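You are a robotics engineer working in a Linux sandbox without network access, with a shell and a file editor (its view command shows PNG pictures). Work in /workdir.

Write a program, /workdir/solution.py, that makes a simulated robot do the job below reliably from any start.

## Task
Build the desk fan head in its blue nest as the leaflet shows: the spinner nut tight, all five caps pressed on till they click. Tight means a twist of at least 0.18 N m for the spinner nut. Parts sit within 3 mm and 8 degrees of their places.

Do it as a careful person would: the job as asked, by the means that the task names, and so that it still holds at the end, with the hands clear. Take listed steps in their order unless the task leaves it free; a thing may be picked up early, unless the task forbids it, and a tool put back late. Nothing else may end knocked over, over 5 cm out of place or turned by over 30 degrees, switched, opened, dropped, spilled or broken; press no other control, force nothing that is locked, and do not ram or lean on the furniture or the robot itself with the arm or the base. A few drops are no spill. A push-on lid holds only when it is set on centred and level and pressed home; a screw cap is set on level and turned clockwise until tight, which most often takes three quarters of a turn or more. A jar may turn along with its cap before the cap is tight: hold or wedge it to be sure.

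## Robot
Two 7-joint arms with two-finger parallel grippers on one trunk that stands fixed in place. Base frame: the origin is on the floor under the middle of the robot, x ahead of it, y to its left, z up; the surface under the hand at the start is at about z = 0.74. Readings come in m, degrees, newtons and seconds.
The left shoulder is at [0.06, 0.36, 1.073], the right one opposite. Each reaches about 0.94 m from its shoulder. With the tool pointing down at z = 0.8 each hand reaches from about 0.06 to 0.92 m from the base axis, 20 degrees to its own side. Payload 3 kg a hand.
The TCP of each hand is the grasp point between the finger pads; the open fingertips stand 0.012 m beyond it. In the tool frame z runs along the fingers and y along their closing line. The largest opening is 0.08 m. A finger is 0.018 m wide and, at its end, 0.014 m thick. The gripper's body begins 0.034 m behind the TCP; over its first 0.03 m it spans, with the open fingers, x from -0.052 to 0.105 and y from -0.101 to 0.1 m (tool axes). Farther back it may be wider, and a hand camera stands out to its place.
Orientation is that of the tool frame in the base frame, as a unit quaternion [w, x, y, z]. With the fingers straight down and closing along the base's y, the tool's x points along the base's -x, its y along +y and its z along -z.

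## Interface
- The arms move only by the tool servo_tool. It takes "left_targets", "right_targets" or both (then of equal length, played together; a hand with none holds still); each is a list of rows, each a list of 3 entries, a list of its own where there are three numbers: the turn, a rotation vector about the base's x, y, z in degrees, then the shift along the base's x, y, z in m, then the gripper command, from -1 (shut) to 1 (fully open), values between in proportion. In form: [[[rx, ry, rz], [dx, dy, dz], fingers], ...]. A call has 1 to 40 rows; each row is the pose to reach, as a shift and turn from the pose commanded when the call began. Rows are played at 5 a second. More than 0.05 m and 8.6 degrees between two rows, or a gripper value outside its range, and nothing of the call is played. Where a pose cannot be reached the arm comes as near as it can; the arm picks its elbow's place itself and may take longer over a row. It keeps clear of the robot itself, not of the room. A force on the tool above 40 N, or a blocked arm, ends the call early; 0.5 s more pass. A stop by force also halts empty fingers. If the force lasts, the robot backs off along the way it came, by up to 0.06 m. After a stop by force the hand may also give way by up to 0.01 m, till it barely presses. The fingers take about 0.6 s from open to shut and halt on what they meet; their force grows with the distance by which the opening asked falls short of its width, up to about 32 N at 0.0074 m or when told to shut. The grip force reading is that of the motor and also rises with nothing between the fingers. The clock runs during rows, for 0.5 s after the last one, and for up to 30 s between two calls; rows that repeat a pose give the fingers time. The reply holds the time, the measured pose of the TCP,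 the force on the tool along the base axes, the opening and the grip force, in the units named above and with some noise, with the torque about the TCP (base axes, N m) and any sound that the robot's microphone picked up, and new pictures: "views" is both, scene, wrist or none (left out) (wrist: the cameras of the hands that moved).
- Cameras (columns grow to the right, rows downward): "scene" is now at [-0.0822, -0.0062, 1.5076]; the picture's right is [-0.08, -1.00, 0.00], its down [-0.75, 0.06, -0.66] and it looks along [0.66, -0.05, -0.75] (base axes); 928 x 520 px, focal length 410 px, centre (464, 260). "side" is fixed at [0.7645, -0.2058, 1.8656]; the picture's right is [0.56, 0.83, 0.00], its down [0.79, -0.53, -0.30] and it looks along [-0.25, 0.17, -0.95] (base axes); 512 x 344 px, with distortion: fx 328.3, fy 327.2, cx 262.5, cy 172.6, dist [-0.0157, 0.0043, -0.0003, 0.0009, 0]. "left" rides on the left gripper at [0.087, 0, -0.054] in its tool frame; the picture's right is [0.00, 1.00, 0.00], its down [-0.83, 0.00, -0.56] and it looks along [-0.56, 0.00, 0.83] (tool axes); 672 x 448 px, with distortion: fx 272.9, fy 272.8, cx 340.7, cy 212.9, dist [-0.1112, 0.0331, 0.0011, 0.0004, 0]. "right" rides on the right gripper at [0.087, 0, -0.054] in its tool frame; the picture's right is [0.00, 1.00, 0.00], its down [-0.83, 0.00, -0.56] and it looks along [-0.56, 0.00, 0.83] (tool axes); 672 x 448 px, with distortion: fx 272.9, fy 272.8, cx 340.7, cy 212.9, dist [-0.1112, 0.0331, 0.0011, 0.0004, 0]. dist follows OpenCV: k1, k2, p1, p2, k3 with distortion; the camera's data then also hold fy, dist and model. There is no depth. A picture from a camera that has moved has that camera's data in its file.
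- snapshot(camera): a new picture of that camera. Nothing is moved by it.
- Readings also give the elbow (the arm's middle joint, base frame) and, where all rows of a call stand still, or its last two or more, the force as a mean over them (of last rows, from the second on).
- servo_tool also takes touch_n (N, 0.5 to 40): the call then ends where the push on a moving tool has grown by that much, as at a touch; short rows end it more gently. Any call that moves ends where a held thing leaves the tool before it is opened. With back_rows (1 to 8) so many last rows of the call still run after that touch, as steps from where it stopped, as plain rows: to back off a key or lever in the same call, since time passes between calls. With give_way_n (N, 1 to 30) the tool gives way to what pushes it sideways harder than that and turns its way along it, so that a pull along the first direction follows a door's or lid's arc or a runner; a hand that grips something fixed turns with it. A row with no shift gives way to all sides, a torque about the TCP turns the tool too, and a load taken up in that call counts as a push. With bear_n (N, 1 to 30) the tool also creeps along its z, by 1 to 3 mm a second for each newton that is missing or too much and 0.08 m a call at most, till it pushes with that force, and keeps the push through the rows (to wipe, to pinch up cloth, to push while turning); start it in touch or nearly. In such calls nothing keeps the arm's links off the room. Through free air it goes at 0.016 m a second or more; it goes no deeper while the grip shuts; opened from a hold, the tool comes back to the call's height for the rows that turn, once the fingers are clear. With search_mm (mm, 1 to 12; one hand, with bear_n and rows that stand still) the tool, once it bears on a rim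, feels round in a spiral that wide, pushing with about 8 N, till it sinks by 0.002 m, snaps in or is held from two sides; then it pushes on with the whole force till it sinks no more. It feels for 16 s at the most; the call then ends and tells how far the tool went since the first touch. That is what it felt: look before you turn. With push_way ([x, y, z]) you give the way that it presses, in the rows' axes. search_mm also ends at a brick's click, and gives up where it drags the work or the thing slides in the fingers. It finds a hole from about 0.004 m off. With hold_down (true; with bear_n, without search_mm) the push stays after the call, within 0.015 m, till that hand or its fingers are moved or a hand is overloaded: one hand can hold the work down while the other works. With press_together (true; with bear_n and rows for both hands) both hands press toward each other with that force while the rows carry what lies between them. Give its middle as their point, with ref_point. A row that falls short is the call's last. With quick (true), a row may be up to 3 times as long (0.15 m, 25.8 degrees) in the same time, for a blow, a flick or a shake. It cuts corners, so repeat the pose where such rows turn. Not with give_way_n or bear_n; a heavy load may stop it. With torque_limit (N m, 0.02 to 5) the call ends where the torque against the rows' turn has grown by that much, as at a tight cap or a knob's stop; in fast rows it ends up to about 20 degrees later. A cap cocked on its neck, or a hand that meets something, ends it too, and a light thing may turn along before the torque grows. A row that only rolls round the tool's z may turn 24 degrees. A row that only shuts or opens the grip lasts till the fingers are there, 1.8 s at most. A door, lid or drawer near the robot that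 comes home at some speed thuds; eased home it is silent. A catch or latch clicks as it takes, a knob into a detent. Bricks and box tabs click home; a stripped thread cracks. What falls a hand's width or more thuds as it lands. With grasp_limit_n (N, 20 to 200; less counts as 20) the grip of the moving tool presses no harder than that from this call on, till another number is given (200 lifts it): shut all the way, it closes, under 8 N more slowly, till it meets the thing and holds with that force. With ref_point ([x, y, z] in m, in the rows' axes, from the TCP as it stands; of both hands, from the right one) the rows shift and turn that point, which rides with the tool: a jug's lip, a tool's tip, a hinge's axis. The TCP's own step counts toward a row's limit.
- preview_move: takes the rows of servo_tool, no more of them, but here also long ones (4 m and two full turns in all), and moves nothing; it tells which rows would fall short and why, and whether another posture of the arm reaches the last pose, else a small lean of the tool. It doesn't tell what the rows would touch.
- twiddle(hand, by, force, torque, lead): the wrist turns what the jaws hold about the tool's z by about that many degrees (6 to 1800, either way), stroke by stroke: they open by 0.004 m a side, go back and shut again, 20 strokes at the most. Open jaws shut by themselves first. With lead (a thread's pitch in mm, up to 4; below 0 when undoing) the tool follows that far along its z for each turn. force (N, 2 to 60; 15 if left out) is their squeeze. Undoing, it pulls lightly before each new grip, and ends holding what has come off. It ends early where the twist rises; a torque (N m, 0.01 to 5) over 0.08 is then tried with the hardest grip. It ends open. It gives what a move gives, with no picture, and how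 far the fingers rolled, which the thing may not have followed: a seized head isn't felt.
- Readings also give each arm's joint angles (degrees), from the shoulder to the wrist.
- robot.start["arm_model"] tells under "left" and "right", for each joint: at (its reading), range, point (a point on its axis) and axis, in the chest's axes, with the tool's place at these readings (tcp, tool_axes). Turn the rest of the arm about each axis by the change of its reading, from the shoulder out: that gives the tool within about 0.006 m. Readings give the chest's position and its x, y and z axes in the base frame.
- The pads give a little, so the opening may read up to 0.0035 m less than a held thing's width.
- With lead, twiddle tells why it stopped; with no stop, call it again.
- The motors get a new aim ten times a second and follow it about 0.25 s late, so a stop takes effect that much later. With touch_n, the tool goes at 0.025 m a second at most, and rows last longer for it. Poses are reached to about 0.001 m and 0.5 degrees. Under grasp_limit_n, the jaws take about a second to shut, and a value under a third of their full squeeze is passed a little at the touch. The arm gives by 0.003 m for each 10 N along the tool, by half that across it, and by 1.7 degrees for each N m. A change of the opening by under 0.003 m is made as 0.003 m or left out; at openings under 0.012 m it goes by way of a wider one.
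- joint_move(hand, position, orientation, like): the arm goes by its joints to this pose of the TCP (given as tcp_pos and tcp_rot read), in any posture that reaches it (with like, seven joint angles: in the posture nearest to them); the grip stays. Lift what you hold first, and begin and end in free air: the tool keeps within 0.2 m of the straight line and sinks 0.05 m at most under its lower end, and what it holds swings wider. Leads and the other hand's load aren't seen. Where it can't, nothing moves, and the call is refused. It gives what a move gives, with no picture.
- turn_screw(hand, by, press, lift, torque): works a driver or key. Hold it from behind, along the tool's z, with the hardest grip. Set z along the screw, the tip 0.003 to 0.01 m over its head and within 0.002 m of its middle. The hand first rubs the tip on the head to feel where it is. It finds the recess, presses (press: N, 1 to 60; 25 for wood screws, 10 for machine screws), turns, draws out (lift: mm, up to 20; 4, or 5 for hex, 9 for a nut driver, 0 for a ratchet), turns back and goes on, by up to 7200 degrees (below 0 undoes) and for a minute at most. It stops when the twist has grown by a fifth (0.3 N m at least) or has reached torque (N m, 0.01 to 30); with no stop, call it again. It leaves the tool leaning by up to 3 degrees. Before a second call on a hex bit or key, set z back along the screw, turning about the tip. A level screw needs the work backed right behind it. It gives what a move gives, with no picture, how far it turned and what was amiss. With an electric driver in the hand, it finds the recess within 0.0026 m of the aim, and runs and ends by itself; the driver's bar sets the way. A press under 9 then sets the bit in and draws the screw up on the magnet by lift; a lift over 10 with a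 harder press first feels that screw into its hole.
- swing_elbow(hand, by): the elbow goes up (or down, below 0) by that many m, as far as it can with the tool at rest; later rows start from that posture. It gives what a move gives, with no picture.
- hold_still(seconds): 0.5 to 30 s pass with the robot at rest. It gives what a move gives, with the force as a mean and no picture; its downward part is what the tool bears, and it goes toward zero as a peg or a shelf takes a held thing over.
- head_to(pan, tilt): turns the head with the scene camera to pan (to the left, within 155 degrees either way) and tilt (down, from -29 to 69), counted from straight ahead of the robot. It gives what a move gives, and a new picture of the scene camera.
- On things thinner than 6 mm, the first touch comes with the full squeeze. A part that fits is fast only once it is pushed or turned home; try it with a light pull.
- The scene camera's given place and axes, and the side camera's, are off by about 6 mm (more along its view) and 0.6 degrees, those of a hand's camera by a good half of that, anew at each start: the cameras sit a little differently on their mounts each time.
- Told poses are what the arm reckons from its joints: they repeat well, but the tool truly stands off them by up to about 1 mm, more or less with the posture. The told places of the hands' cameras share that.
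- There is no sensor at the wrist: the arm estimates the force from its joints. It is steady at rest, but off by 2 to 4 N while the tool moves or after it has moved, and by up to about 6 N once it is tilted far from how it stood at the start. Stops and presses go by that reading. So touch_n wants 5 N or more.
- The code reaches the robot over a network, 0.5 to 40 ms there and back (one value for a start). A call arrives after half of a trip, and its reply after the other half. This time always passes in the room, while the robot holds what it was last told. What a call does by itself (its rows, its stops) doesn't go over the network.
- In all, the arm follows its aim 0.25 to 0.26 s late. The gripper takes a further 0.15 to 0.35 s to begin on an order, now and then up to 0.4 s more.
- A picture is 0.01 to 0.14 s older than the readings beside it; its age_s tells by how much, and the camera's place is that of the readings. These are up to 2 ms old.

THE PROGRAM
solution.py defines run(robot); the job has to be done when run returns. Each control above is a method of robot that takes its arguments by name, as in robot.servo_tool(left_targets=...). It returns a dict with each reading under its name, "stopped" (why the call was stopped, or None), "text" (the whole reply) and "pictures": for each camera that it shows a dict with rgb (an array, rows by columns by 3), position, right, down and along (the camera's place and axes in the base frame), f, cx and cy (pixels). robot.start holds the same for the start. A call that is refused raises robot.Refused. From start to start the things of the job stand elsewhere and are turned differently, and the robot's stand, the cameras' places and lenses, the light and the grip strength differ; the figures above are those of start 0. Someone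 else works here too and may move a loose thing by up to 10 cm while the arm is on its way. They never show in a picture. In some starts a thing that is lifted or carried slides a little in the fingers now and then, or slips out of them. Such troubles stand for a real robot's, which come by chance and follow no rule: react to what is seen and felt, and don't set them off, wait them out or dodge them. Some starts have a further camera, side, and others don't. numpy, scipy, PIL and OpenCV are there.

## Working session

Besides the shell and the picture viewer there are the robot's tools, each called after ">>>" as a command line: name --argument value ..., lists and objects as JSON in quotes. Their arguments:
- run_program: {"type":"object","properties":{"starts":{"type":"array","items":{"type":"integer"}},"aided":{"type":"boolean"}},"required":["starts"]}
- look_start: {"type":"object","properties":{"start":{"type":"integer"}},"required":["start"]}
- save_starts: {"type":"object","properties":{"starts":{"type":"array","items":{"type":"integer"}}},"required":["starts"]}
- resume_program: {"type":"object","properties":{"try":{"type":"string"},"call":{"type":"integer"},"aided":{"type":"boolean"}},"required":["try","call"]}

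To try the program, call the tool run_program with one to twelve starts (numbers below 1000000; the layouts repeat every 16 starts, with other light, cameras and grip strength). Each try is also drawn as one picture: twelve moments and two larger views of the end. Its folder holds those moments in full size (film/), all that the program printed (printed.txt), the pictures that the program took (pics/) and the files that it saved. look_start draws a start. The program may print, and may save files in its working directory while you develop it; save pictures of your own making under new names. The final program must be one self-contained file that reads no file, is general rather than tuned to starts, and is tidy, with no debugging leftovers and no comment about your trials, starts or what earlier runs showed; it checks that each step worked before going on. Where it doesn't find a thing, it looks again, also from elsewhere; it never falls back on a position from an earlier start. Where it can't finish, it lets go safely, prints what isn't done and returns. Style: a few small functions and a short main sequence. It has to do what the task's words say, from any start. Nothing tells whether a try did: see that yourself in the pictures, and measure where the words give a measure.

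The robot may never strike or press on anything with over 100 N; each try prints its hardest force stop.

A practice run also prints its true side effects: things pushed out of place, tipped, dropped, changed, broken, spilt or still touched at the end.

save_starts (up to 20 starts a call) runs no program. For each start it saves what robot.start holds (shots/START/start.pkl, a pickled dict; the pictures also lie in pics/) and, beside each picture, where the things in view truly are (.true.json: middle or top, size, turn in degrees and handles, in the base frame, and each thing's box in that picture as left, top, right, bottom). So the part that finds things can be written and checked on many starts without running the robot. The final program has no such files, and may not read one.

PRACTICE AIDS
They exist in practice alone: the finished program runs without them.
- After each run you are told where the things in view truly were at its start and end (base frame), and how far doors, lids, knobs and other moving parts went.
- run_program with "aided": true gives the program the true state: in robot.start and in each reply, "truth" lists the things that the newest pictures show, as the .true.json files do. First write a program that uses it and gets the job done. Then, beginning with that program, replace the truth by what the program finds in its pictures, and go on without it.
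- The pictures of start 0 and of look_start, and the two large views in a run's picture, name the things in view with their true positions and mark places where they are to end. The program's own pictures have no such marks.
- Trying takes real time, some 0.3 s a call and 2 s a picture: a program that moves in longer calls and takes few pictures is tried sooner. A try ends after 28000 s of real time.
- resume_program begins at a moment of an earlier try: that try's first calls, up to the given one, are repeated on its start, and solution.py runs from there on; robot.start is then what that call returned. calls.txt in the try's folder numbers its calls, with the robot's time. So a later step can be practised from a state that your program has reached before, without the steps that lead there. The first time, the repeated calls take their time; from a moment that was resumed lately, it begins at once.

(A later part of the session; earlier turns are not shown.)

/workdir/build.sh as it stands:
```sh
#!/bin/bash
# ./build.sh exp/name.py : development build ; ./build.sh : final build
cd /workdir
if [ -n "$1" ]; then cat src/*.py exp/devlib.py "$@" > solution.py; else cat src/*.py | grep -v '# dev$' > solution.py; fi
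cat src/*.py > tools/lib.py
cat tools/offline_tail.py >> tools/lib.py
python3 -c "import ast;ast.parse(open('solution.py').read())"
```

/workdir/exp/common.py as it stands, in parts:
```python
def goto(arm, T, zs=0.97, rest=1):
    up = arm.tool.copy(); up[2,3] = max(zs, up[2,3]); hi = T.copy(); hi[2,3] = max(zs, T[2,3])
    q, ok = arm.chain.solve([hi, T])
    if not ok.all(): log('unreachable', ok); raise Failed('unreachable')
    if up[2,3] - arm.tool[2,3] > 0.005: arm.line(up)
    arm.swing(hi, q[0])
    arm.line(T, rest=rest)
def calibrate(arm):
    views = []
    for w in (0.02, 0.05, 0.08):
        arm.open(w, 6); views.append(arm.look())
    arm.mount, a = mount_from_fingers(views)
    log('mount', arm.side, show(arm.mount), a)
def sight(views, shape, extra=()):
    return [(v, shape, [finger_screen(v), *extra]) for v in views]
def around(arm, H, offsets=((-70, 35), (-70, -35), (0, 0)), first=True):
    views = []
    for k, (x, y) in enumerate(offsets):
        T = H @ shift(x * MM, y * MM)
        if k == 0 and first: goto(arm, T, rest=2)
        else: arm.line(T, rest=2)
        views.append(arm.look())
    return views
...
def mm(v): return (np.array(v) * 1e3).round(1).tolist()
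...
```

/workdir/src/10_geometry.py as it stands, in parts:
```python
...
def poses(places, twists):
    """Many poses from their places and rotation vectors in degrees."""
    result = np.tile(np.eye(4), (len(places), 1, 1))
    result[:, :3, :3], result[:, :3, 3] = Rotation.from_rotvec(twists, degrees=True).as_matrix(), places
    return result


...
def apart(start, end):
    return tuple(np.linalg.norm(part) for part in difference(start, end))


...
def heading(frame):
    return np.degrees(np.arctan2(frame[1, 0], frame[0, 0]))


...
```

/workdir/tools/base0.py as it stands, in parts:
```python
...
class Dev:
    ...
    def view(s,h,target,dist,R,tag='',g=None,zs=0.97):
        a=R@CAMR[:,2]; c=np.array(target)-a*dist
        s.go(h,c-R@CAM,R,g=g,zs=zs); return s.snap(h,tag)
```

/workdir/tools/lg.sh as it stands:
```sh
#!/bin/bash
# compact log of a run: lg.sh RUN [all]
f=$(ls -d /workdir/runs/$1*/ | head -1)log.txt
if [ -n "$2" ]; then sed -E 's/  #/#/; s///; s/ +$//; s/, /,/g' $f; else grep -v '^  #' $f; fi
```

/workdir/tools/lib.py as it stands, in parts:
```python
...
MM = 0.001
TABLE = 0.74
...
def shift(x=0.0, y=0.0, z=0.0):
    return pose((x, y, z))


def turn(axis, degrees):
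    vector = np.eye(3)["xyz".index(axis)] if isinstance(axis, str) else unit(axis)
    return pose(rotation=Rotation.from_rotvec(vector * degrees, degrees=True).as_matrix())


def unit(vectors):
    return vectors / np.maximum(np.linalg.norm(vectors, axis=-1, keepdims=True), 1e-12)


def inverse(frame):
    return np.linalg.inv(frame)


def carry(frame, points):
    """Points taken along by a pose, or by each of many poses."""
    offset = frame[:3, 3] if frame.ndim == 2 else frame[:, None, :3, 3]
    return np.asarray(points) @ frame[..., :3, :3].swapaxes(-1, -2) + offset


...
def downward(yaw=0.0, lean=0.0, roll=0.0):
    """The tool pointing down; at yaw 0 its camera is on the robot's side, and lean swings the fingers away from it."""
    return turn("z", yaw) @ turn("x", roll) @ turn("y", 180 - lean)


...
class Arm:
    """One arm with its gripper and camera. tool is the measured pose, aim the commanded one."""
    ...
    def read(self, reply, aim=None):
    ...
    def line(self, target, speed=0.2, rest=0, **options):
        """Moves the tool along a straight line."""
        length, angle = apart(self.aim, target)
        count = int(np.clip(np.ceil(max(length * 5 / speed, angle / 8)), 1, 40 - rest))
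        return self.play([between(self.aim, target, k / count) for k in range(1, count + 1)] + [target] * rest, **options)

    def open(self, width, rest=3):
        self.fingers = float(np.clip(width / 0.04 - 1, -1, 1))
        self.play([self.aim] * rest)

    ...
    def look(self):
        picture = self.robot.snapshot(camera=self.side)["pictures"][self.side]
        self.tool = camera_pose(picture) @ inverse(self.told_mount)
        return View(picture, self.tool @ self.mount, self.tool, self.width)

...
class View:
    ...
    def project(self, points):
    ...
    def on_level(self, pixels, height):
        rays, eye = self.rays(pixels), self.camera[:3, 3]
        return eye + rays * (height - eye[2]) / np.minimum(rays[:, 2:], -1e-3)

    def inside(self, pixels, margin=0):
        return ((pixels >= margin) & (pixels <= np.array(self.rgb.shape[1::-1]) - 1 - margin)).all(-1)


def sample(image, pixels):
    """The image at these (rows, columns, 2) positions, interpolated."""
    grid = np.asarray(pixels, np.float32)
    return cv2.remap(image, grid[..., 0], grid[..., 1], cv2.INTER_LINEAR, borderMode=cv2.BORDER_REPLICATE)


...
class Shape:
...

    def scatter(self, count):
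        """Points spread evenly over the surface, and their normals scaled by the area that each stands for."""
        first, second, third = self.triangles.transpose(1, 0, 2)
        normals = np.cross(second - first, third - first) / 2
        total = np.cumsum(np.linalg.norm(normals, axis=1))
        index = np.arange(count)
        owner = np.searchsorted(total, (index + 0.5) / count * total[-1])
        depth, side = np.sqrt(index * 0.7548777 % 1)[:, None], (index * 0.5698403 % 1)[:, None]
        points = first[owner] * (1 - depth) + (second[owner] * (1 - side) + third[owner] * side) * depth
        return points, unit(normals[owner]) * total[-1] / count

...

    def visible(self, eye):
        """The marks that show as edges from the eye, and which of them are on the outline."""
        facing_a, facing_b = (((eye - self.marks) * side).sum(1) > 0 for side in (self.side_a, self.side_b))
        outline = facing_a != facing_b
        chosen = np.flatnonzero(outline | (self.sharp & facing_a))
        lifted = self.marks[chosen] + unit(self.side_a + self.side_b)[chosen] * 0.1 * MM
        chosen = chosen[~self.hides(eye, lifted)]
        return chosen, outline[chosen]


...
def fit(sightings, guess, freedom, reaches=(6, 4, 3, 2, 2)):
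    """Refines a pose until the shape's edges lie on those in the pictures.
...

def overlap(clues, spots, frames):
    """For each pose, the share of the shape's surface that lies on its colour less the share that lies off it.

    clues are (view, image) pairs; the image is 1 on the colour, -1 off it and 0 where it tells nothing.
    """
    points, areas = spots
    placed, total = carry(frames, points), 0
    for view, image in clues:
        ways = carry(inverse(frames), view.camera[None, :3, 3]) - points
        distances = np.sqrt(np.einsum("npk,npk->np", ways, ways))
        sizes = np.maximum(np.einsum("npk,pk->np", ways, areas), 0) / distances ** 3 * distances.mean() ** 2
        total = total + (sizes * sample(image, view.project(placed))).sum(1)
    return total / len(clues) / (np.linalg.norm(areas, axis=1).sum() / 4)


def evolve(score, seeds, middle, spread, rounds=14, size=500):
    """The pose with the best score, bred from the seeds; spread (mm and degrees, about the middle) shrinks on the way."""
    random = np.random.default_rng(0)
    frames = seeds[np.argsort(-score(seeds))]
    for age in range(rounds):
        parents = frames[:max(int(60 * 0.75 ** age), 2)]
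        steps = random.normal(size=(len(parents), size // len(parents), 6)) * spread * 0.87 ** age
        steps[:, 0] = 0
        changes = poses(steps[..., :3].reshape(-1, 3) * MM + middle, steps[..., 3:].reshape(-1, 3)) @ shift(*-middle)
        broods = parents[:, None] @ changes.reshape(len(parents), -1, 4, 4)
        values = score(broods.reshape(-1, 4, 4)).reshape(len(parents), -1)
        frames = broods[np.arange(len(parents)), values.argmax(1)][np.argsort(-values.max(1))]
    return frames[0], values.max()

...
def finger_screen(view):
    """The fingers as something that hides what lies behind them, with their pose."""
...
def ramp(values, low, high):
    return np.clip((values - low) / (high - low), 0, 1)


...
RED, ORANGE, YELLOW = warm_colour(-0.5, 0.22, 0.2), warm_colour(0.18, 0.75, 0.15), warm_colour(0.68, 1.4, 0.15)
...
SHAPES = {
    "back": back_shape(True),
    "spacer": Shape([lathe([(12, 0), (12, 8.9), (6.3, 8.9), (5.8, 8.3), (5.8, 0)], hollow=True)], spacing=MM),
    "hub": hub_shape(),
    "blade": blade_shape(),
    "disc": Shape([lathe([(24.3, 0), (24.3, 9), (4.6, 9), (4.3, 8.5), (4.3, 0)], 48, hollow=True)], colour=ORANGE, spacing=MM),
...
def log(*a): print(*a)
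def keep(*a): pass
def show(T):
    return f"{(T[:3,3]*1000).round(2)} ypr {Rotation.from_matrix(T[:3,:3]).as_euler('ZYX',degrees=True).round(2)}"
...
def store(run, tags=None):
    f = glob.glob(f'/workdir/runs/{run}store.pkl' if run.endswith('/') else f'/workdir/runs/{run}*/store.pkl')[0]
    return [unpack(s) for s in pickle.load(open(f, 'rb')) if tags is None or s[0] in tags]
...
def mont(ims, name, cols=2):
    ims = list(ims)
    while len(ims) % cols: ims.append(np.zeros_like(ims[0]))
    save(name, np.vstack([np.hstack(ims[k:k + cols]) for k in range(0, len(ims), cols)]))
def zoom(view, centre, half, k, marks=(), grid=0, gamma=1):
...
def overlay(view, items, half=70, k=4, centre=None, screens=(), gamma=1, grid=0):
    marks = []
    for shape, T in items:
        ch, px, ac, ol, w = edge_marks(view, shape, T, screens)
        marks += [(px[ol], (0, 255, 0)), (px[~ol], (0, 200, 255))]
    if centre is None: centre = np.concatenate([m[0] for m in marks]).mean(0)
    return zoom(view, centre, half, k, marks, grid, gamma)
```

View /workdir/tmp/a.png

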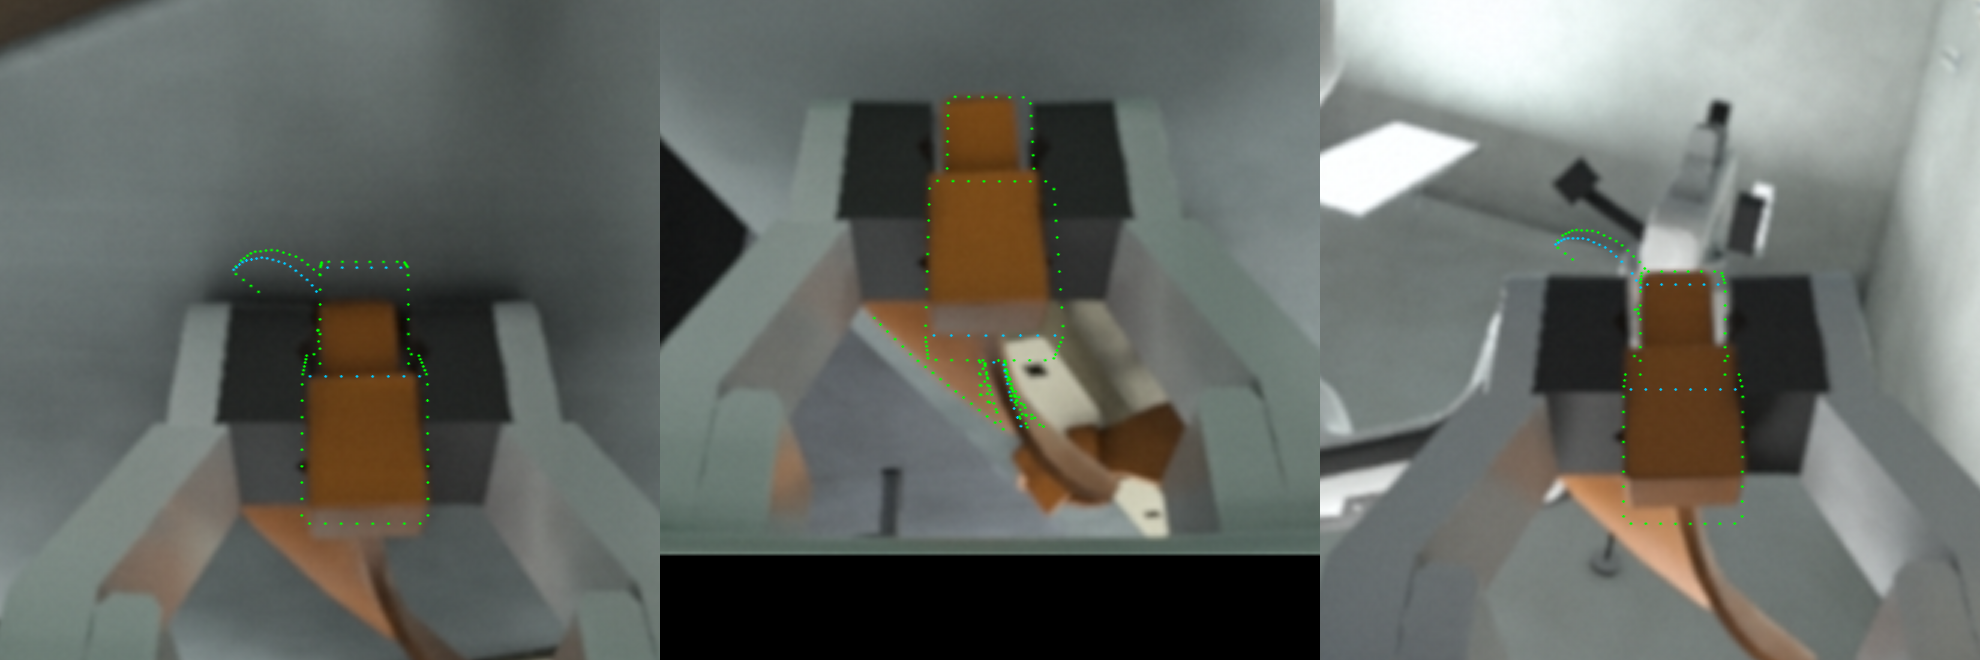

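```bash
cd /workdir && python3 - <<'E'
import re
s=open('src/40_shapes.py').read()
a=s.index("    def scatter(self"); b=s.index("    def visible(self")
s=s[:a]+'''    def scatter(self, spacing):
        """Points spread evenly over the surface."""
        first, second, third = self.triangles.transpose(1, 0, 2)
        total = np.cumsum(np.linalg.norm(np.cross(second - first, third - first), axis=1) / 2)
        index = np.arange(int(total[-1] / spacing ** 2 * 8))
        owner = np.searchsorted(total, (index + 0.5) / len(index) * total[-1])
        depth, side = np.sqrt(index * 0.7548777 % 1)[:, None], (index * 0.5698403 % 1)[:, None]
        points = first[owner] * (1 - depth) + (second[owner] * (1 - side) + third[owner] * side) * depth
        cells = np.unique(np.floor(points / spacing), axis=0, return_inverse=True)[1].ravel()
        return np.stack([np.bincount(cells, axis) / np.bincount(cells) for axis in points.T], 1)

    def depths(self, eye, rays):
        """How many of their own lengths the rays run before they meet the shape."""
        corners = self.triangles - eye
        normals = np.cross(corners[:, 1] - corners[:, 0], corners[:, 2] - corners[:, 0])
        offsets = (normals * corners[:, 0]).sum(1)
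        corners, normals, offsets = corners[offsets < 0], normals[offsets < 0], offsets[offsets < 0]
        nearness = rays @ (normals / offsets[:, None]).T
        for k in range(3):
            nearness *= rays @ np.cross(corners[:, k], corners[:, k - 1]).T >= 0
        return 1 / nearness.max(1, initial=1e-9)

    def hides(self, eye, points):
        return self.depths(eye, points - eye) < 0.998

'''+s[b:]
open('src/40_shapes.py','w').write(s)
s=open('src/52_search.py').read()
a=s.index("def overlap("); b=s.index("def evolve(")
s=s[:a]+'''class Patch:
    """A coarse cut-out of a view round a place, on which silhouettes are scored: +1 on the colour, -1 off it."""

    def __init__(self, view, place, colour, screens=(), cell=2.2 * MM, size=64, ignore=None):
        eye = view.camera[:3, 3]
        ahead = unit(place - eye)
        right = unit(np.cross(view.camera[:3, 1], ahead))
        step = cell / np.linalg.norm(place - eye)
        axes = np.stack([right * step, np.cross(ahead, right) * step, ahead], 1)
        axes[:, 2] -= axes[:, :2].sum(1) * size / 2
        self.size, self.cell, self.matrix = size, cell, np.linalg.inv(axes) @ np.c_[np.eye(3), -eye]
        ticks = (np.arange(3 * size) + 0.5) / 3
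        rays = np.stack([*np.meshgrid(ticks, ticks), np.ones((3 * size, 3 * size))], -1) @ axes.T
        pixels = view.project(eye + rays)
        known = view.inside(pixels) * (1.0 if ignore is None else 1 - sample(ignore, pixels))
        own, known = (image.reshape(size, 3, size, 3).mean((1, 3)).ravel() for image in (colour(sample(view.rgb, pixels)), known))
        self.evidence = np.float32((2 * ramp(own, 0, 0.6) - 1) * known)
        self.depth = np.full(size * size, np.inf)
        for screen, frame in screens:
            local = rays[1::3, 1::3].reshape(-1, 3) @ frame[:3, :3]
            self.depth = np.minimum(self.depth, screen.depths(carry(inverse(frame), eye), local))

    def score(self, points, frames):
        """The balance of each pose's silhouette, in square mm."""
        x, y, z = np.float32(self.matrix @ frames).swapaxes(0, 1) @ np.float32(np.c_[points, np.ones(len(points))].T)
        cells = np.clip(y / z, 0, self.size - 1).astype(int) * self.size + np.clip(x / z, 0, self.size - 1).astype(int)
        cells[z > self.depth[cells]] = 0
        covered = np.zeros((len(frames), self.size ** 2), np.float32)
        covered[np.arange(len(frames))[:, None], cells] = 1
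        return covered[:, 1:] @ self.evidence[1:] * (self.cell / MM) ** 2


'''+s[b:]
open('src/52_search.py','w').write(s)
E
./build.sh exp/common.py exp/e8.py; cd tools; cat > h2.py <<'E'
from lib import *
S=store('020'); B=SHAPES['blade']; pts=B.scatter(2*MM); mid=np.array([0,0,.007]); print(len(pts))
ims=[]
for i in (1,2,3):
    v=S[i][-2][0]; P=S[i][-1]
    t=time.time()
    seeds=np.array([v.tool@downward()@shift(x*MM,0,z*MM)@turn('y',p)@turn('x',r) for x in range(-10,8,3) for z in range(-16,4,3) for p in range(-30,31,8) for r in (-40,0)])
    pa=Patch(v,v.tool[:3,3],ORANGE,[finger_screen(v)],1.7*MM)
    F,val=evolve(lambda f:pa.score(pts,f),seeds,mid,np.array([1,.5,1,3,3,1]),8)
    F2,a=fit([(v,B,[finger_screen(v)])],F,(3,1,3,3,6,2))
    print(time.time()-t,val,a); print(show(downward()@inverse(v.tool)@F)); print(show(downward()@inverse(v.tool)@F2))
    ims.append(overlay(v,[(B,F2)],(110,110),3,screens=[finger_screen(v)]))
mont(ims,'a.png',3)
E
python3 h2.py
```

```text
1194
0.13867688179016113 338.97876 0.4492243698150586
[-4.99 -0.13 -0.74] ypr [-3.05 10.54  2.29]
[-3.93 -0.33 -1.13] ypr [-1.75  9.17 -1.8 ]
0.1088414192199707 311.59036 0.34801825074116893
[-8.1  -0.23  1.37] ypr [-2.69 11.68  0.9 ]
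[-4.98 -0.24 -0.69] ypr [-1.72  9.51 -1.11]
0.10824370384216309 334.9742 0.49933749430018176
[-4.83 -0.19 -0.89] ypr [-3.9  11.61  0.8 ]
[-4.87 -0.14 -0.69] ypr [-2.14  9.64 -1.03]
```

View /workdir/tmp/a.png

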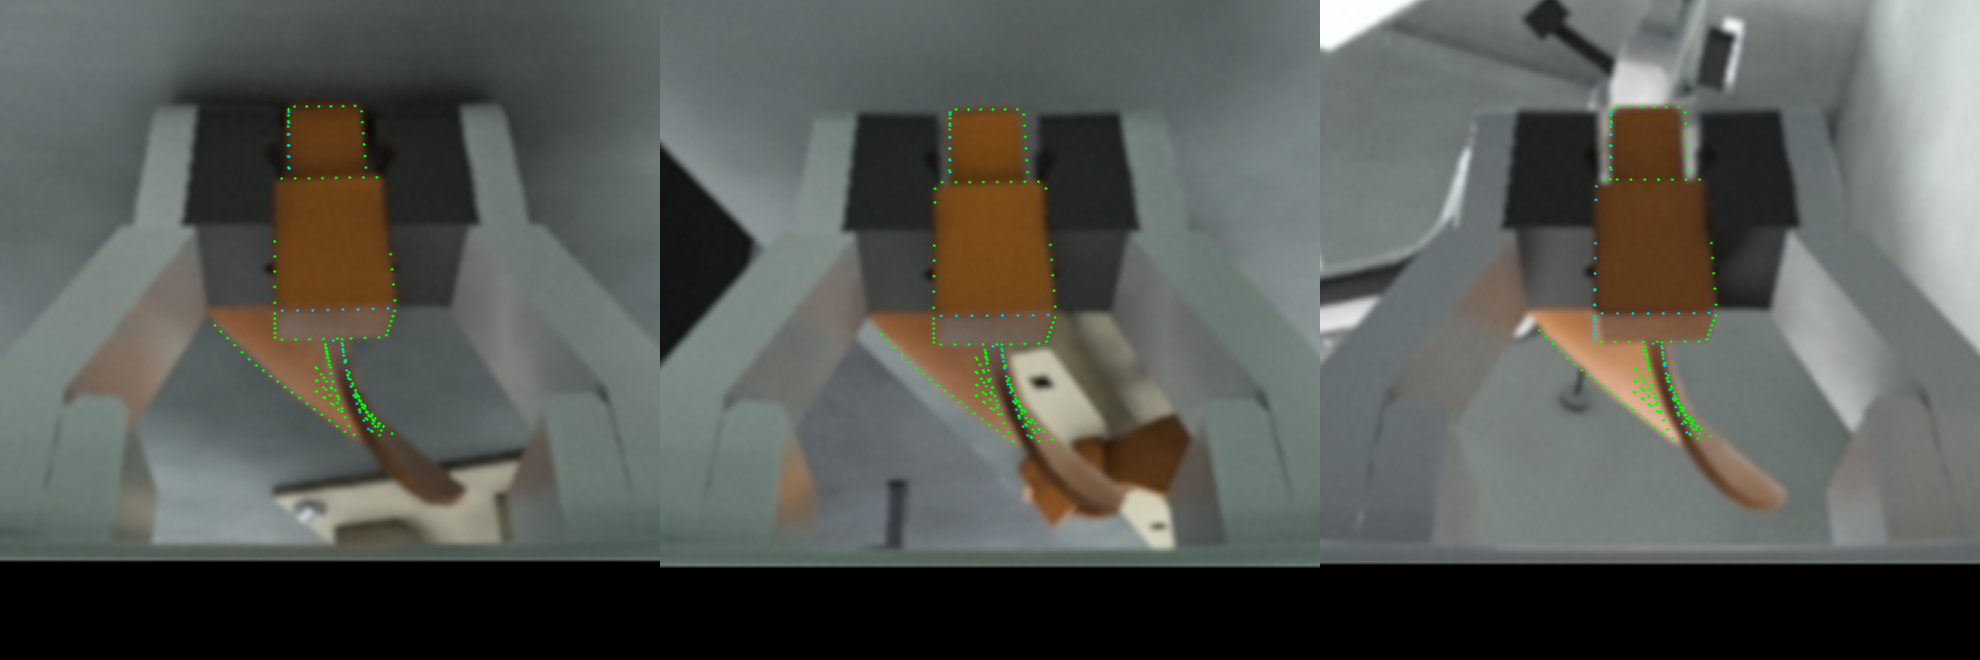

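```bash
cd /workdir && cat >> exp/common.py <<'E'
BL = SHAPES['blade']; BPTS = BL.scatter(2.2 * MM); BMID = BPTS.mean(0)
def find_blade(views, place):
    rots = np.concatenate([[turn('z', y) @ turn('y', 17) @ turn('x', -44) for y in range(0, 360, 15)], poses(np.zeros((700, 3)), Rotation.random(700, 0).as_rotvec(degrees=True))])
    pat = [Patch(v, place, ORANGE, [finger_screen(v)]) for v in views]
    for k in range(2):
        px = []
        for v in views:
            ys, xs = np.nonzero(ORANGE(v.rgb) > 0.5); w = v.on_level(np.c_[xs, ys], TABLE + 0.009); px.append(w[np.linalg.norm(w - place, axis=1) < 0.06])
        place = np.concatenate(px).mean(0)
    seeds = rots @ shift(*-BMID); seeds[:, :3, 3] += place; seeds[:, 2, 3] += TABLE - carry(seeds, BPTS)[..., 2].min(1)
    F, val = evolve(lambda f: sum(p.score(BPTS, f) for p in pat), seeds, BMID, np.array([3, 3, 3, 10, 10, 10]))
    return fit(sight(views, BL), F, (3, 3, 3, 6, 6, 6))
def held_blade(arm, guess):
    v = arm.look(); mid = np.array([0, 0, .007]); g = v.tool @ guess
    up = v.tool @ shift(y=-(guess @ shift(*mid))[1, 3]) @ guess
    flat = v.tool @ downward(); flat[:3, 3] = (up @ shift(*mid))[:3, 3]; flat[:3, 3] -= flat[:3, 1] * (flat[:3, 1] @ (flat[:3, 3] - v.tool[:3, 3]))
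    seeds = np.array([g] + [flat @ shift(x * MM, 0, z * MM) @ turn('y', p) @ turn('x', r) @ shift(*-mid) for x in range(-6, 7, 3) for z in range(-6, 10, 3) for p in range(-50, 61, 8) for r in (-80, -60, -40, -20, 0)])
    pa = Patch(v, v.tool[:3, 3], ORANGE, [finger_screen(v)], 1.9 * MM)
    F, val = evolve(lambda f: pa.score(BPTS, f), seeds, mid, np.array([1, .5, 1, 3, 3, 1]), 8)
    F, a = fit(sight([v], BL), F, (3, 1, 3, 3, 6, 2)); keep('held', [v], F)
    return inverse(v.tool) @ F, a
E
cat > exp/e9.py <<'E'
def experiment(robot):
    A, R = Arm(robot, 'left'), Arm(robot, 'right')
    goto(A, shift(0.4, 0.45, 1.05) @ downward()); calibrate(A)
    place = np.array([0.537, 0.507, 0.748]); home = shift(0.6, 0.48, TABLE) @ turn('z', -90)
    trials = [(14, 2, 0, 0), (16, 2, 0, 0), (18, 2, 0, 0), (20, 2, 0, 0), (22, 2, 0, 0), (14, 5, 0, 0), (17, 5, 0, 0), (19, 5, 0, 0), (18, 2, 0, -10), (21, 2, 0, -15), (18, 2, 20, 0), (18, 2, -20, 0), (20, 0, 17, -10), (18, -2, 0, 0)]
    for h, x, lean, roll in trials:
        A.open(0.08)
        views = around(A, shift(*place[:2], 0.81) @ downward(-90), ((-70, 35), (-70, -35), (-20, 0)), first=apart(A.tool, shift(*place))[0] > 0.2)
        P, a = find_blade(views, place); keep('lying', views, P)
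        G = shift(*P[:2, 3], TABLE) @ turn('z', heading(P)) @ shift(x * MM, 0.002, h * MM) @ downward(0, lean, roll)
        A.open(0.036); A.line(shift(z=0.03) @ G); A.line(shift(z=0.006) @ G, 0.1); ok = A.line(G, 0.01, rest=1, touch_n=6)
        A.open(0, 6); rel = inverse(A.tool) @ P; z0 = A.tool[2, 3] - TABLE; A.line(shift(z=0.04) @ G, rest=2)
        if A.width < 0.005: log((h, x, lean, roll), 'from', show(P), 'missed'); place = carry(P, BMID); continue
        rel, b = held_blade(A, rel); Q = downward() @ rel
        log((h, x, lean, roll), 'from', show(P), round(a, 2), ok, 'z', round(z0 * 1e3, 1), 'w', A.width, '->', show(Q), round(b, 2))
        T = home @ shift(z=0.05) @ downward(0, lean, roll); A.line(T)
        low = carry(A.tool @ rel, BPTS)[:, 2].min() - TABLE
        A.line(shift(z=-min(low - 0.003, 0.05 - h * MM)) @ T, 0.05); place = carry(A.tool @ rel, BMID); A.open(0.04, 5); A.line(T)
E
./build.sh exp/common.py exp/e9.py
```

```text
(no output)
```

>>> run_program --starts '[9]'

```text
start 9: the program ran to its end; ended at 291 s after 261 calls; force stops 2, the hardest at 46 N; side effects: none; picture: runs/021_start9/film.png
truly, at the start (base frame, m): spacer ring middle [0.583, -0.256, 0.744], turned 87.0 degrees; impeller hub middle [0.548, -0.319, 0.746], turned -20.0 degrees; fan blade middle [0.537, 0.507, 0.748], turned -112.0 degrees; fan blade middle [0.521, 0.315, 0.769], turned 0.0 degrees; fan blade middle [0.462, 0.223, 0.749], turned -94.0 degrees; fan blade middle [0.799, 0.092, 0.748], turned -128.0 degrees; fan blade middle [0.573, 0.161, 0.751], turned -133.0 degrees; fan blade middle [0.497, -0.026, 0.748], turned -3.0 degrees; clamp disc middle [0.735, -0.487, 0.744], turned 7.0 degrees; rim ring middle [0.729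, 0.32, 0.755], turned -111.0 degrees; wire front guard middle [0.716, -0.296, 0.759], turned -78.0 degrees; spinner nut middle [0.679, 0.126, 0.748], turned -130.0 degrees; stud cap middle [0.515, -0.088, 0.747], turned 74.0 degrees; stud cap middle [0.568, -0.188, 0.747], turned -15.0 degrees; stud cap middle [0.58, -0.141, 0.747], turned 73.0 degrees; stud cap middle [0.474, -0.415, 0.747], turned -73.0 degrees
truly, at the end (base frame, m): spacer ring middle [0.583, -0.256, 0.744], turned 87.0 degrees; impeller hub middle [0.548, -0.319, 0.746], turned -20.0 degrees; fan blade middle [0.611, 0.451, 0.748], turned -88.0 degrees; fan blade middle [0.521, 0.315, 0.769], turned 0.0 degrees; fan blade middle [0.462, 0.223, 0.749], turned -94.0 degrees; fan blade middle [0.799, 0.092, 0.748], turned -128.0 degrees; fan blade middle [0.573, 0.161, 0.751], turned -133.0 degrees; fan blade middle [0.497, -0.026, 0.748], turned -3.0 degrees; clamp disc middle [0.735, -0.487, 0.744], turned 7.0 degrees; rim ring middle [0.729, 0.32, 0.755], turned -111.0 degrees; wire front guard middle [0.716, -0.296, 0.759], turned -78.0 degrees; spinner nut middle [0.679, 0.126, 0.748], turned -130.0 degrees; stud cap middle [0.515, -0.088, 0.747], turned 74.0 degrees; stud cap middle [0.568, -0.188, 0.747], turned -15.0 degrees; stud cap middle [0.58, -0.141, 0.747], turned 73.0 degrees; stud cap middle [0.474, -0.415, 0.747], turned -73.0 degrees
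```

```bash
cd /workdir && tools/lg.sh 021 | sed -E 's/ +/ /g' | cut -c1-220
```

```text
mount left [ 85.71 -2.28 -51.67] ypr [ 89.95 0.09 -34.15] 0.9232346693601576
(14, 2, 0, 0) from [541.2 531.54 749.7 ] ypr [-111.93 16.65 -44.53] 0.79 True z 14.0 w 0.0142 -> [-3.36 -0.33 -1.08] ypr [-6.42 -5.76 7.56] 0.32
(16, 2, 0, 0) from [603.49 474.89 749.57] ypr [-109.24 16.65 -44.38] 0.73 True z 16.2 w 0.0113 -> [-8.36 3.7 -7.73] ypr [-6.74 57.55 11.24] 0.23
(18, 2, 0, 0) from [629.07 512.54 749.82] ypr [-125.99 16.53 -43.95] 0.78 True z 17.8 w 0.012 -> [ 5.45 0.25 -13.06] ypr [-1.05 -4.21 2.67] 0.48
(20, 2, 0, 0) from [603.46 474.99 749.63] ypr [-93.05 16.67 -44.41] 0.79 True z 25.1 w 0.0111 -> [ -2.17 -0.04 -14.5 ] ypr [-0.58 2.31 -0.92] 0.69
(22, 2, 0, 0) from [602.01 480.98 749.45] ypr [-90.64 16.45 -44.53] 0.77 True z 22.4 w 0.0168 -> [-7.05 -4.43 -9.38] ypr [ 5.08 19.78 -36.18] 0.42
(14, 5, 0, 0) from [597.07 480.86 749.85] ypr [-91.82 16.83 -44.28] 0.77 True z 13.9 w 0.0111 -> [-10.57 0.03 -13.36] ypr [ 0.37 37.12 1.05] 0.53
(17, 5, 0, 0) from [608.63 494.37 749.87] ypr [-103.6 16.66 -43.76] 0.73 True z 16.3 w 0.012 -> [-3.3 0.33 0.14] ypr [ 0.42 46.05 1.14] 0.48
(19, 5, 0, 0) from [616.08 484.13 750.24] ypr [-97.44 16.77 -44.74] 0.76 True z 18.2 w 0.012 -> [-5.76 0.6 -5.64] ypr [0.74 0.11 3.86] 0.61
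(18, 2, 0, -10) from [605.23 481.62 749.6 ] ypr [-90.08 16.66 -44.14] 0.74 True z 17.7 w 0.012 -> [-4.91 0.03 -3.51] ypr [ 0.16 12.06 0.62] 0.56
(21, 2, 0, -15) from [600.14 479.55 749.63] ypr [-95.41 16.53 -44.35] 0.74 True z 20.9 w 0.0113 -> [ 2. 0.14 -11.56] ypr [-2.51 11.48 -0.06] 0.32
(18, 2, 20, 0) from [598.86 478.23 749.21] ypr [-97.13 16.11 -44.51] 0.73 True z 18.9 w 0.012 -> [ 1.64 0.31 -5.32] ypr [ 0.34 30.39 0.32] 0.52
(18, 2, -20, 0) from [603.64 481.02 749.32] ypr [-91.56 16.16 -44.26] 0.69 True z 17.8 w 0.012 -> [ 0.07 -0.17 -3.63] ypr [ 0.45 -31.77 -0.43] 0.84
(20, 0, 17, -10) from [604.18 472.51 749.53] ypr [-92.26 16.55 -44.2 ] 0.75 True z 19.3 w 0.0121 -> [ 2.71 0.23 -9.6 ] ypr [-0.27 27.04 0.65] 0.51
(18, -2, 0, 0) from [601.18 477.79 749.53] ypr [-95.28 16.52 -44.21] 0.78 True z 17.3 w 0.0121 -> [ 8.25 -0.04 -6. ] ypr [2.66 6.75 1.77] 0.65
cpu 7.116275669
```

```bash
cd /workdir && tools/lg.sh 021 all | grep -B3 -A2 "passed its limit" | cut -c1-170; cd tools; python3 -c "
from lib import *
S=store('021',['held'])
mont([overlay(s[1][0],[(SHAPES['blade'],s[-1])],(80,90),2,centre=(341,270),screens=[finger_screen(s[1][0])]) for s in S],'a.png',5)
"
```

```text
#72 ser l t84 p[605.3,473.0,790.2] F[0.4,-3.4,1.8] w36.5
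#73 ser l t85 p[605.6,472.9,765.5] F[0.5,-2.6,2.9] w36.5
#74 ser l t87 p[605.8,473.2,760.4] F[0.6,-2.0,3.8] w36.5 {'touch_n': 6}
#75 ser l t88 p[606.3,474.1,765.1] F[1.3,-3.5,3.3] w11.1  stopped in row 1 (left hand): the force on the tool passed its limit at 46 N (the readings are from after the st
#76 ser l t89 p[604.7,473.1,798.5] F[1.5,-3.2,1.4] w11.1
(20,2,0,0) from [603.46 474.99 749.63] ypr [-93.05  16.67 -44.41] 0.79 True z 25.1 w 0.0111 -> [ -2.17  -0.04 -14.5 ] ypr [-0.58  2.31 -0.92] 0.69
--
#90 ser l t103 p[603.7,479.0,791.2] F[0.5,-1.6,1.2] w35.9
#91 ser l t104 p[603.7,479.0,767.5] F[-0.4,-1.3,1.5] w35.9
#92 ser l t105 p[603.3,479.0,761.2] F[0.0,-1.3,2.1] w35.9 {'touch_n': 6}
#93 ser l t106 p[603.3,479.7,762.4] F[0.4,-2.2,2.6] w20.5  stopped in row 1 (left hand): the force on the tool passed its limit at 40 N (the readings are from after the s
#94 ser l t108 p[604.0,478.1,801.4] F[-0.2,-1.7,0.4] w16.8
(22,2,0,0) from [602.01 480.98 749.45] ypr [-90.64  16.45 -44.53] 0.77 True z 22.4 w 0.0168 -> [-7.05 -4.43 -9.38] ypr [  5.08  19.78 -36.18] 0.42
```

View /workdir/tmp/a.png

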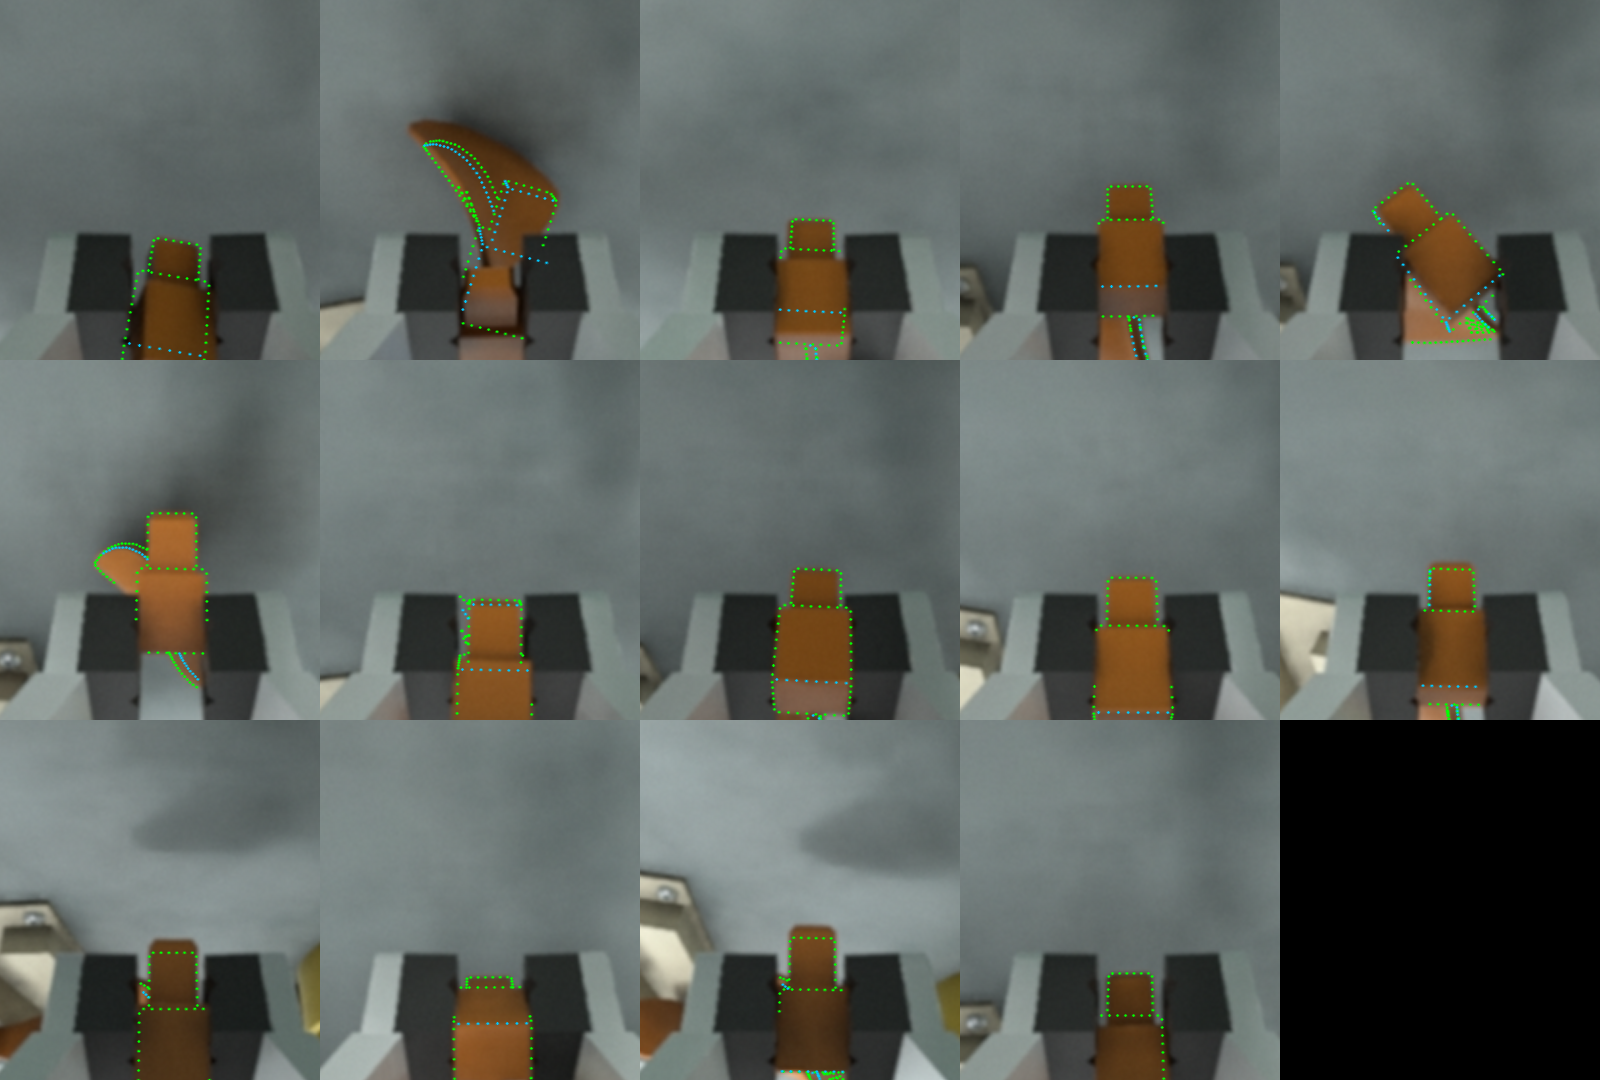

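```bash
cd /workdir && cat > exp/e9.py <<'E'
def experiment(robot):
    A, R = Arm(robot, 'left'), Arm(robot, 'right')
    goto(A, shift(0.4, 0.45, 1.05) @ downward()); calibrate(A)
    place = np.array([0.537, 0.507, 0.748]); home = shift(0.6, 0.48, TABLE) @ turn('z', -90)
    s1 = [(16, 25), (16, 22), (17, 19), (19, 16), (21, 12.8), (24, 0)]
    s2 = [(19, 25), (19, 22), (19, 19), (20, 16), (22, 12.8), (24, 0)]
    s3 = [(14.5, 25), (14.5, 22), (14.5, 19), (14.5, 16), (18, 12.8), (24, 0)]
    s4 = [(21, 23), (21, 20), (21, 17), (22, 14), (24, 0)]
    for x, sched in [(2, s1), (2, s2), (2, s3), (2, s4), (6, s1), (6, s2), (6, s3), (6, s4), (4, s1), (4, s2), (4, s3), (4, s4)]:
        A.open(0.08)
        views = around(A, shift(*place[:2], 0.81) @ downward(-90), ((-70, 35), (-70, -35), (-20, 0)), first=apart(A.tool, shift(*place))[0] > 0.2)
        P, a = find_blade(views, place); keep('lying', views, P)
        at = lambda h: shift(*P[:2, 3], TABLE) @ turn('z', heading(P)) @ shift(x * MM, 0.002, h * MM) @ downward()
        G = at(sched[0][0])
        A.open(0.036); A.line(shift(z=0.03) @ G); A.line(shift(z=0.006) @ G, 0.1); ok = A.line(G, 0.01, rest=1, touch_n=6)
        tr = []; film = []
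        for h, w in sched:
            A.line(at(h), 0.02, rest=1); A.open(w * MM, 4); film.append(A.look()); tr.append((round(A.width * 1e3, 1), round(A.force[2]), round(A.reply['left_grip_force']), 'S' if A.reply['stopped'] else ''))
        keep('film', film)
        rel = inverse(A.tool) @ P; A.line(at(60), rest=2)
        if A.width < 0.005: log(x, 'missed', tr); place = carry(P, BMID); continue
        rel, b = held_blade(A, downward() @ shift(-x * MM, 0, -0.014)); Q = downward() @ rel
        log(x, sched[0], round(a, 2), tr, '->', show(Q), round(b, 2))
        T = home @ shift(z=0.06) @ downward(); A.line(T)
        low = carry(A.tool @ rel, BPTS)[:, 2].min() - TABLE
        A.line(shift(z=-min(low - 0.003, 0.045)) @ T, 0.05); place = carry(A.tool @ rel, BMID); A.open(0.04, 5); A.line(T)
E
./build.sh exp/common.py exp/e9.py
```

```text
(no output)
```

>>> run_program --starts '[9]'

```text
start 9: the program ran to its end; ended at 402 s after 410 calls; force stops 1, the hardest at 40 N; side effects: none; picture: runs/022_start9/film.png
truly, at the start (base frame, m): spacer ring middle [0.583, -0.256, 0.744], turned 87.0 degrees; impeller hub middle [0.548, -0.319, 0.746], turned -20.0 degrees; fan blade middle [0.537, 0.507, 0.748], turned -112.0 degrees; fan blade middle [0.521, 0.315, 0.769], turned 0.0 degrees; fan blade middle [0.462, 0.223, 0.749], turned -94.0 degrees; fan blade middle [0.799, 0.092, 0.748], turned -128.0 degrees; fan blade middle [0.573, 0.161, 0.751], turned -133.0 degrees; fan blade middle [0.497, -0.026, 0.748], turned -3.0 degrees; clamp disc middle [0.735, -0.487, 0.744], turned 7.0 degrees; rim ring middle [0.729, 0.32, 0.755], turned -111.0 degrees; wire front guard middle [0.716, -0.296, 0.759], turned -78.0 degrees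; spinner nut middle [0.679, 0.126, 0.748], turned -130.0 degrees; stud cap middle [0.515, -0.088, 0.747], turned 74.0 degrees; stud cap middle [0.568, -0.188, 0.747], turned -15.0 degrees; stud cap middle [0.58, -0.141, 0.747], turned 73.0 degrees; stud cap middle [0.474, -0.415, 0.747], turned -73.0 degrees
truly, at the end (base frame, m): spacer ring middle [0.583, -0.256, 0.744], turned 87.0 degrees; impeller hub middle [0.548, -0.319, 0.746], turned -20.0 degrees; fan blade middle [0.603, 0.458, 0.748], turned -95.0 degrees; fan blade middle [0.521, 0.315, 0.769], turned 0.0 degrees; fan blade middle [0.462, 0.223, 0.749], turned -94.0 degrees; fan blade middle [0.799, 0.092, 0.748], turned -128.0 degrees; fan blade middle [0.573, 0.161, 0.751], turned -133.0 degrees; fan blade middle [0.497, -0.026, 0.748], turned -3.0 degrees; clamp disc middle [0.735, -0.487, 0.744], turned 7.0 degrees; rim ring middle [0.729, 0.32, 0.755], turned -111.0 degrees; wire front guard middle [0.716, -0.296, 0.759], turned -78.0 degrees; spinner nut middle [0.679, 0.126, 0.748], turned -130.0 degrees; stud cap middle [0.515, -0.088, 0.747], turned 74.0 degrees; stud cap middle [0.568, -0.188, 0.747], turned -15.0 degrees; stud cap middle [0.58, -0.141, 0.747], turned 73.0 degrees; stud cap middle [0.474, -0.415, 0.747], turned -73.0 degrees
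```

```bash
cd /workdir && tools/lg.sh 022 | sed -E "s/ +/ /g; s/, ''//g; s/, /,/g" | cut -c1-220; cd tools; python3 -c "
from lib import *
S=store('022',['film'])
mont([zoom(v,(341,290),(75,75),1.6) for s in S[:6] for v in (s[1]+s[1][-1:])[:6]],'a.png',6)
"
```

```text
mount left [ 85.71 -2.29 -51.68] ypr [ 89.95 0.09 -34.14] 0.9185864334503753
2 missed [(25.4,3,0),(22.4,3,0),(19.4,2,0),(12.2,2,2),(13.3,2,0),(0.0,0,27)]
2 (19,25) 0.75 [(25.4,3,0),(21.8,2,1),(19.0,2,0),(16.1,2,0),(11.7,1,12,'S'),(11.3,0,37)] -> [ 2.04 -0.07 -14.17] ypr [-1.95 4.78 1.74] 0.43
2 (14.5,25) 0.79 [(25.0,3,0),(21.6,3,0),(18.9,3,0),(16.0,3,0),(12.9,2,0),(11.4,2,37)] -> [ 2.94 0.17 -12.5 ] ypr [-0.7 4.95 1.88] 0.64
2 (21,23) 0.67 [(23.1,2,0),(18.3,6,2),(16.4,2,36,'S'),(16.6,5,20),(16.3,4,37)] -> [-7.14 -4.02 -9.63] ypr [ 4.49 16.62 -30.21] 0.46
6 (16,25) 0.75 [(24.8,2,0),(21.8,2,0),(19.8,2,0),(12.0,1,0),(11.8,0,8),(11.3,0,36)] -> [-2.26 0.05 -9.5 ] ypr [-1.32 5.97 0.32] 0.58
6 (19,25) 0.73 [(25.4,2,0),(21.3,8,10),(19.4,1,0),(14.7,0,4),(14.4,0,19),(14.2,0,37)] -> [-4.43 -3.95 -7.15] ypr [ -5.25 11.05 -85.31] 0.07
6 (14.5,25) 0.74 [(25.0,2,0),(22.4,2,0),(19.4,2,0),(14.4,2,0),(12.1,0,12),(12.0,-1,37)] -> [-7.26 -0.16 -2.42] ypr [-0.92 9.63 0.36] 0.44
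6 missed [(23.1,3,0),(20.5,5,2,'S'),(16.4,4,37,'S'),(16.4,7,20),(15.9,4,37)]
4 (16,25) 0.75 [(24.6,3,0),(21.7,3,0),(18.9,2,0),(15.6,2,2),(12.0,1,7),(11.3,1,37)] -> [ 3.06 -0.49 -9.06] ypr [1.53 4.39 4.47] 0.35
4 (19,25) 0.77 [(25.0,3,0),(22.1,4,0),(19.2,4,1),(16.4,1,0),(12.3,1,0),(11.3,0,37)] -> [ -2.24 0.13 -14.08] ypr [-0.76 4.94 0.55] 0.56
4 (14.5,25) 0.76 [(25.2,2,0),(19.6,2,1,'S'),(19.4,2,0),(16.4,2,0),(12.0,1,6),(12.0,0,37)] -> [ 1.2 0.04 -7. ] ypr [-2.4 3.56 -0.7 ] 0.62
4 (21,23) 0.73 [(22.5,2,0),(20.0,4,2),(16.3,4,35,'S'),(16.5,7,20),(16.1,5,37)] -> [ -6.27 -3.62 -11.82] ypr [ -0.65 10.39 -30.7 ] 0.71
cpu 6.901916755
```

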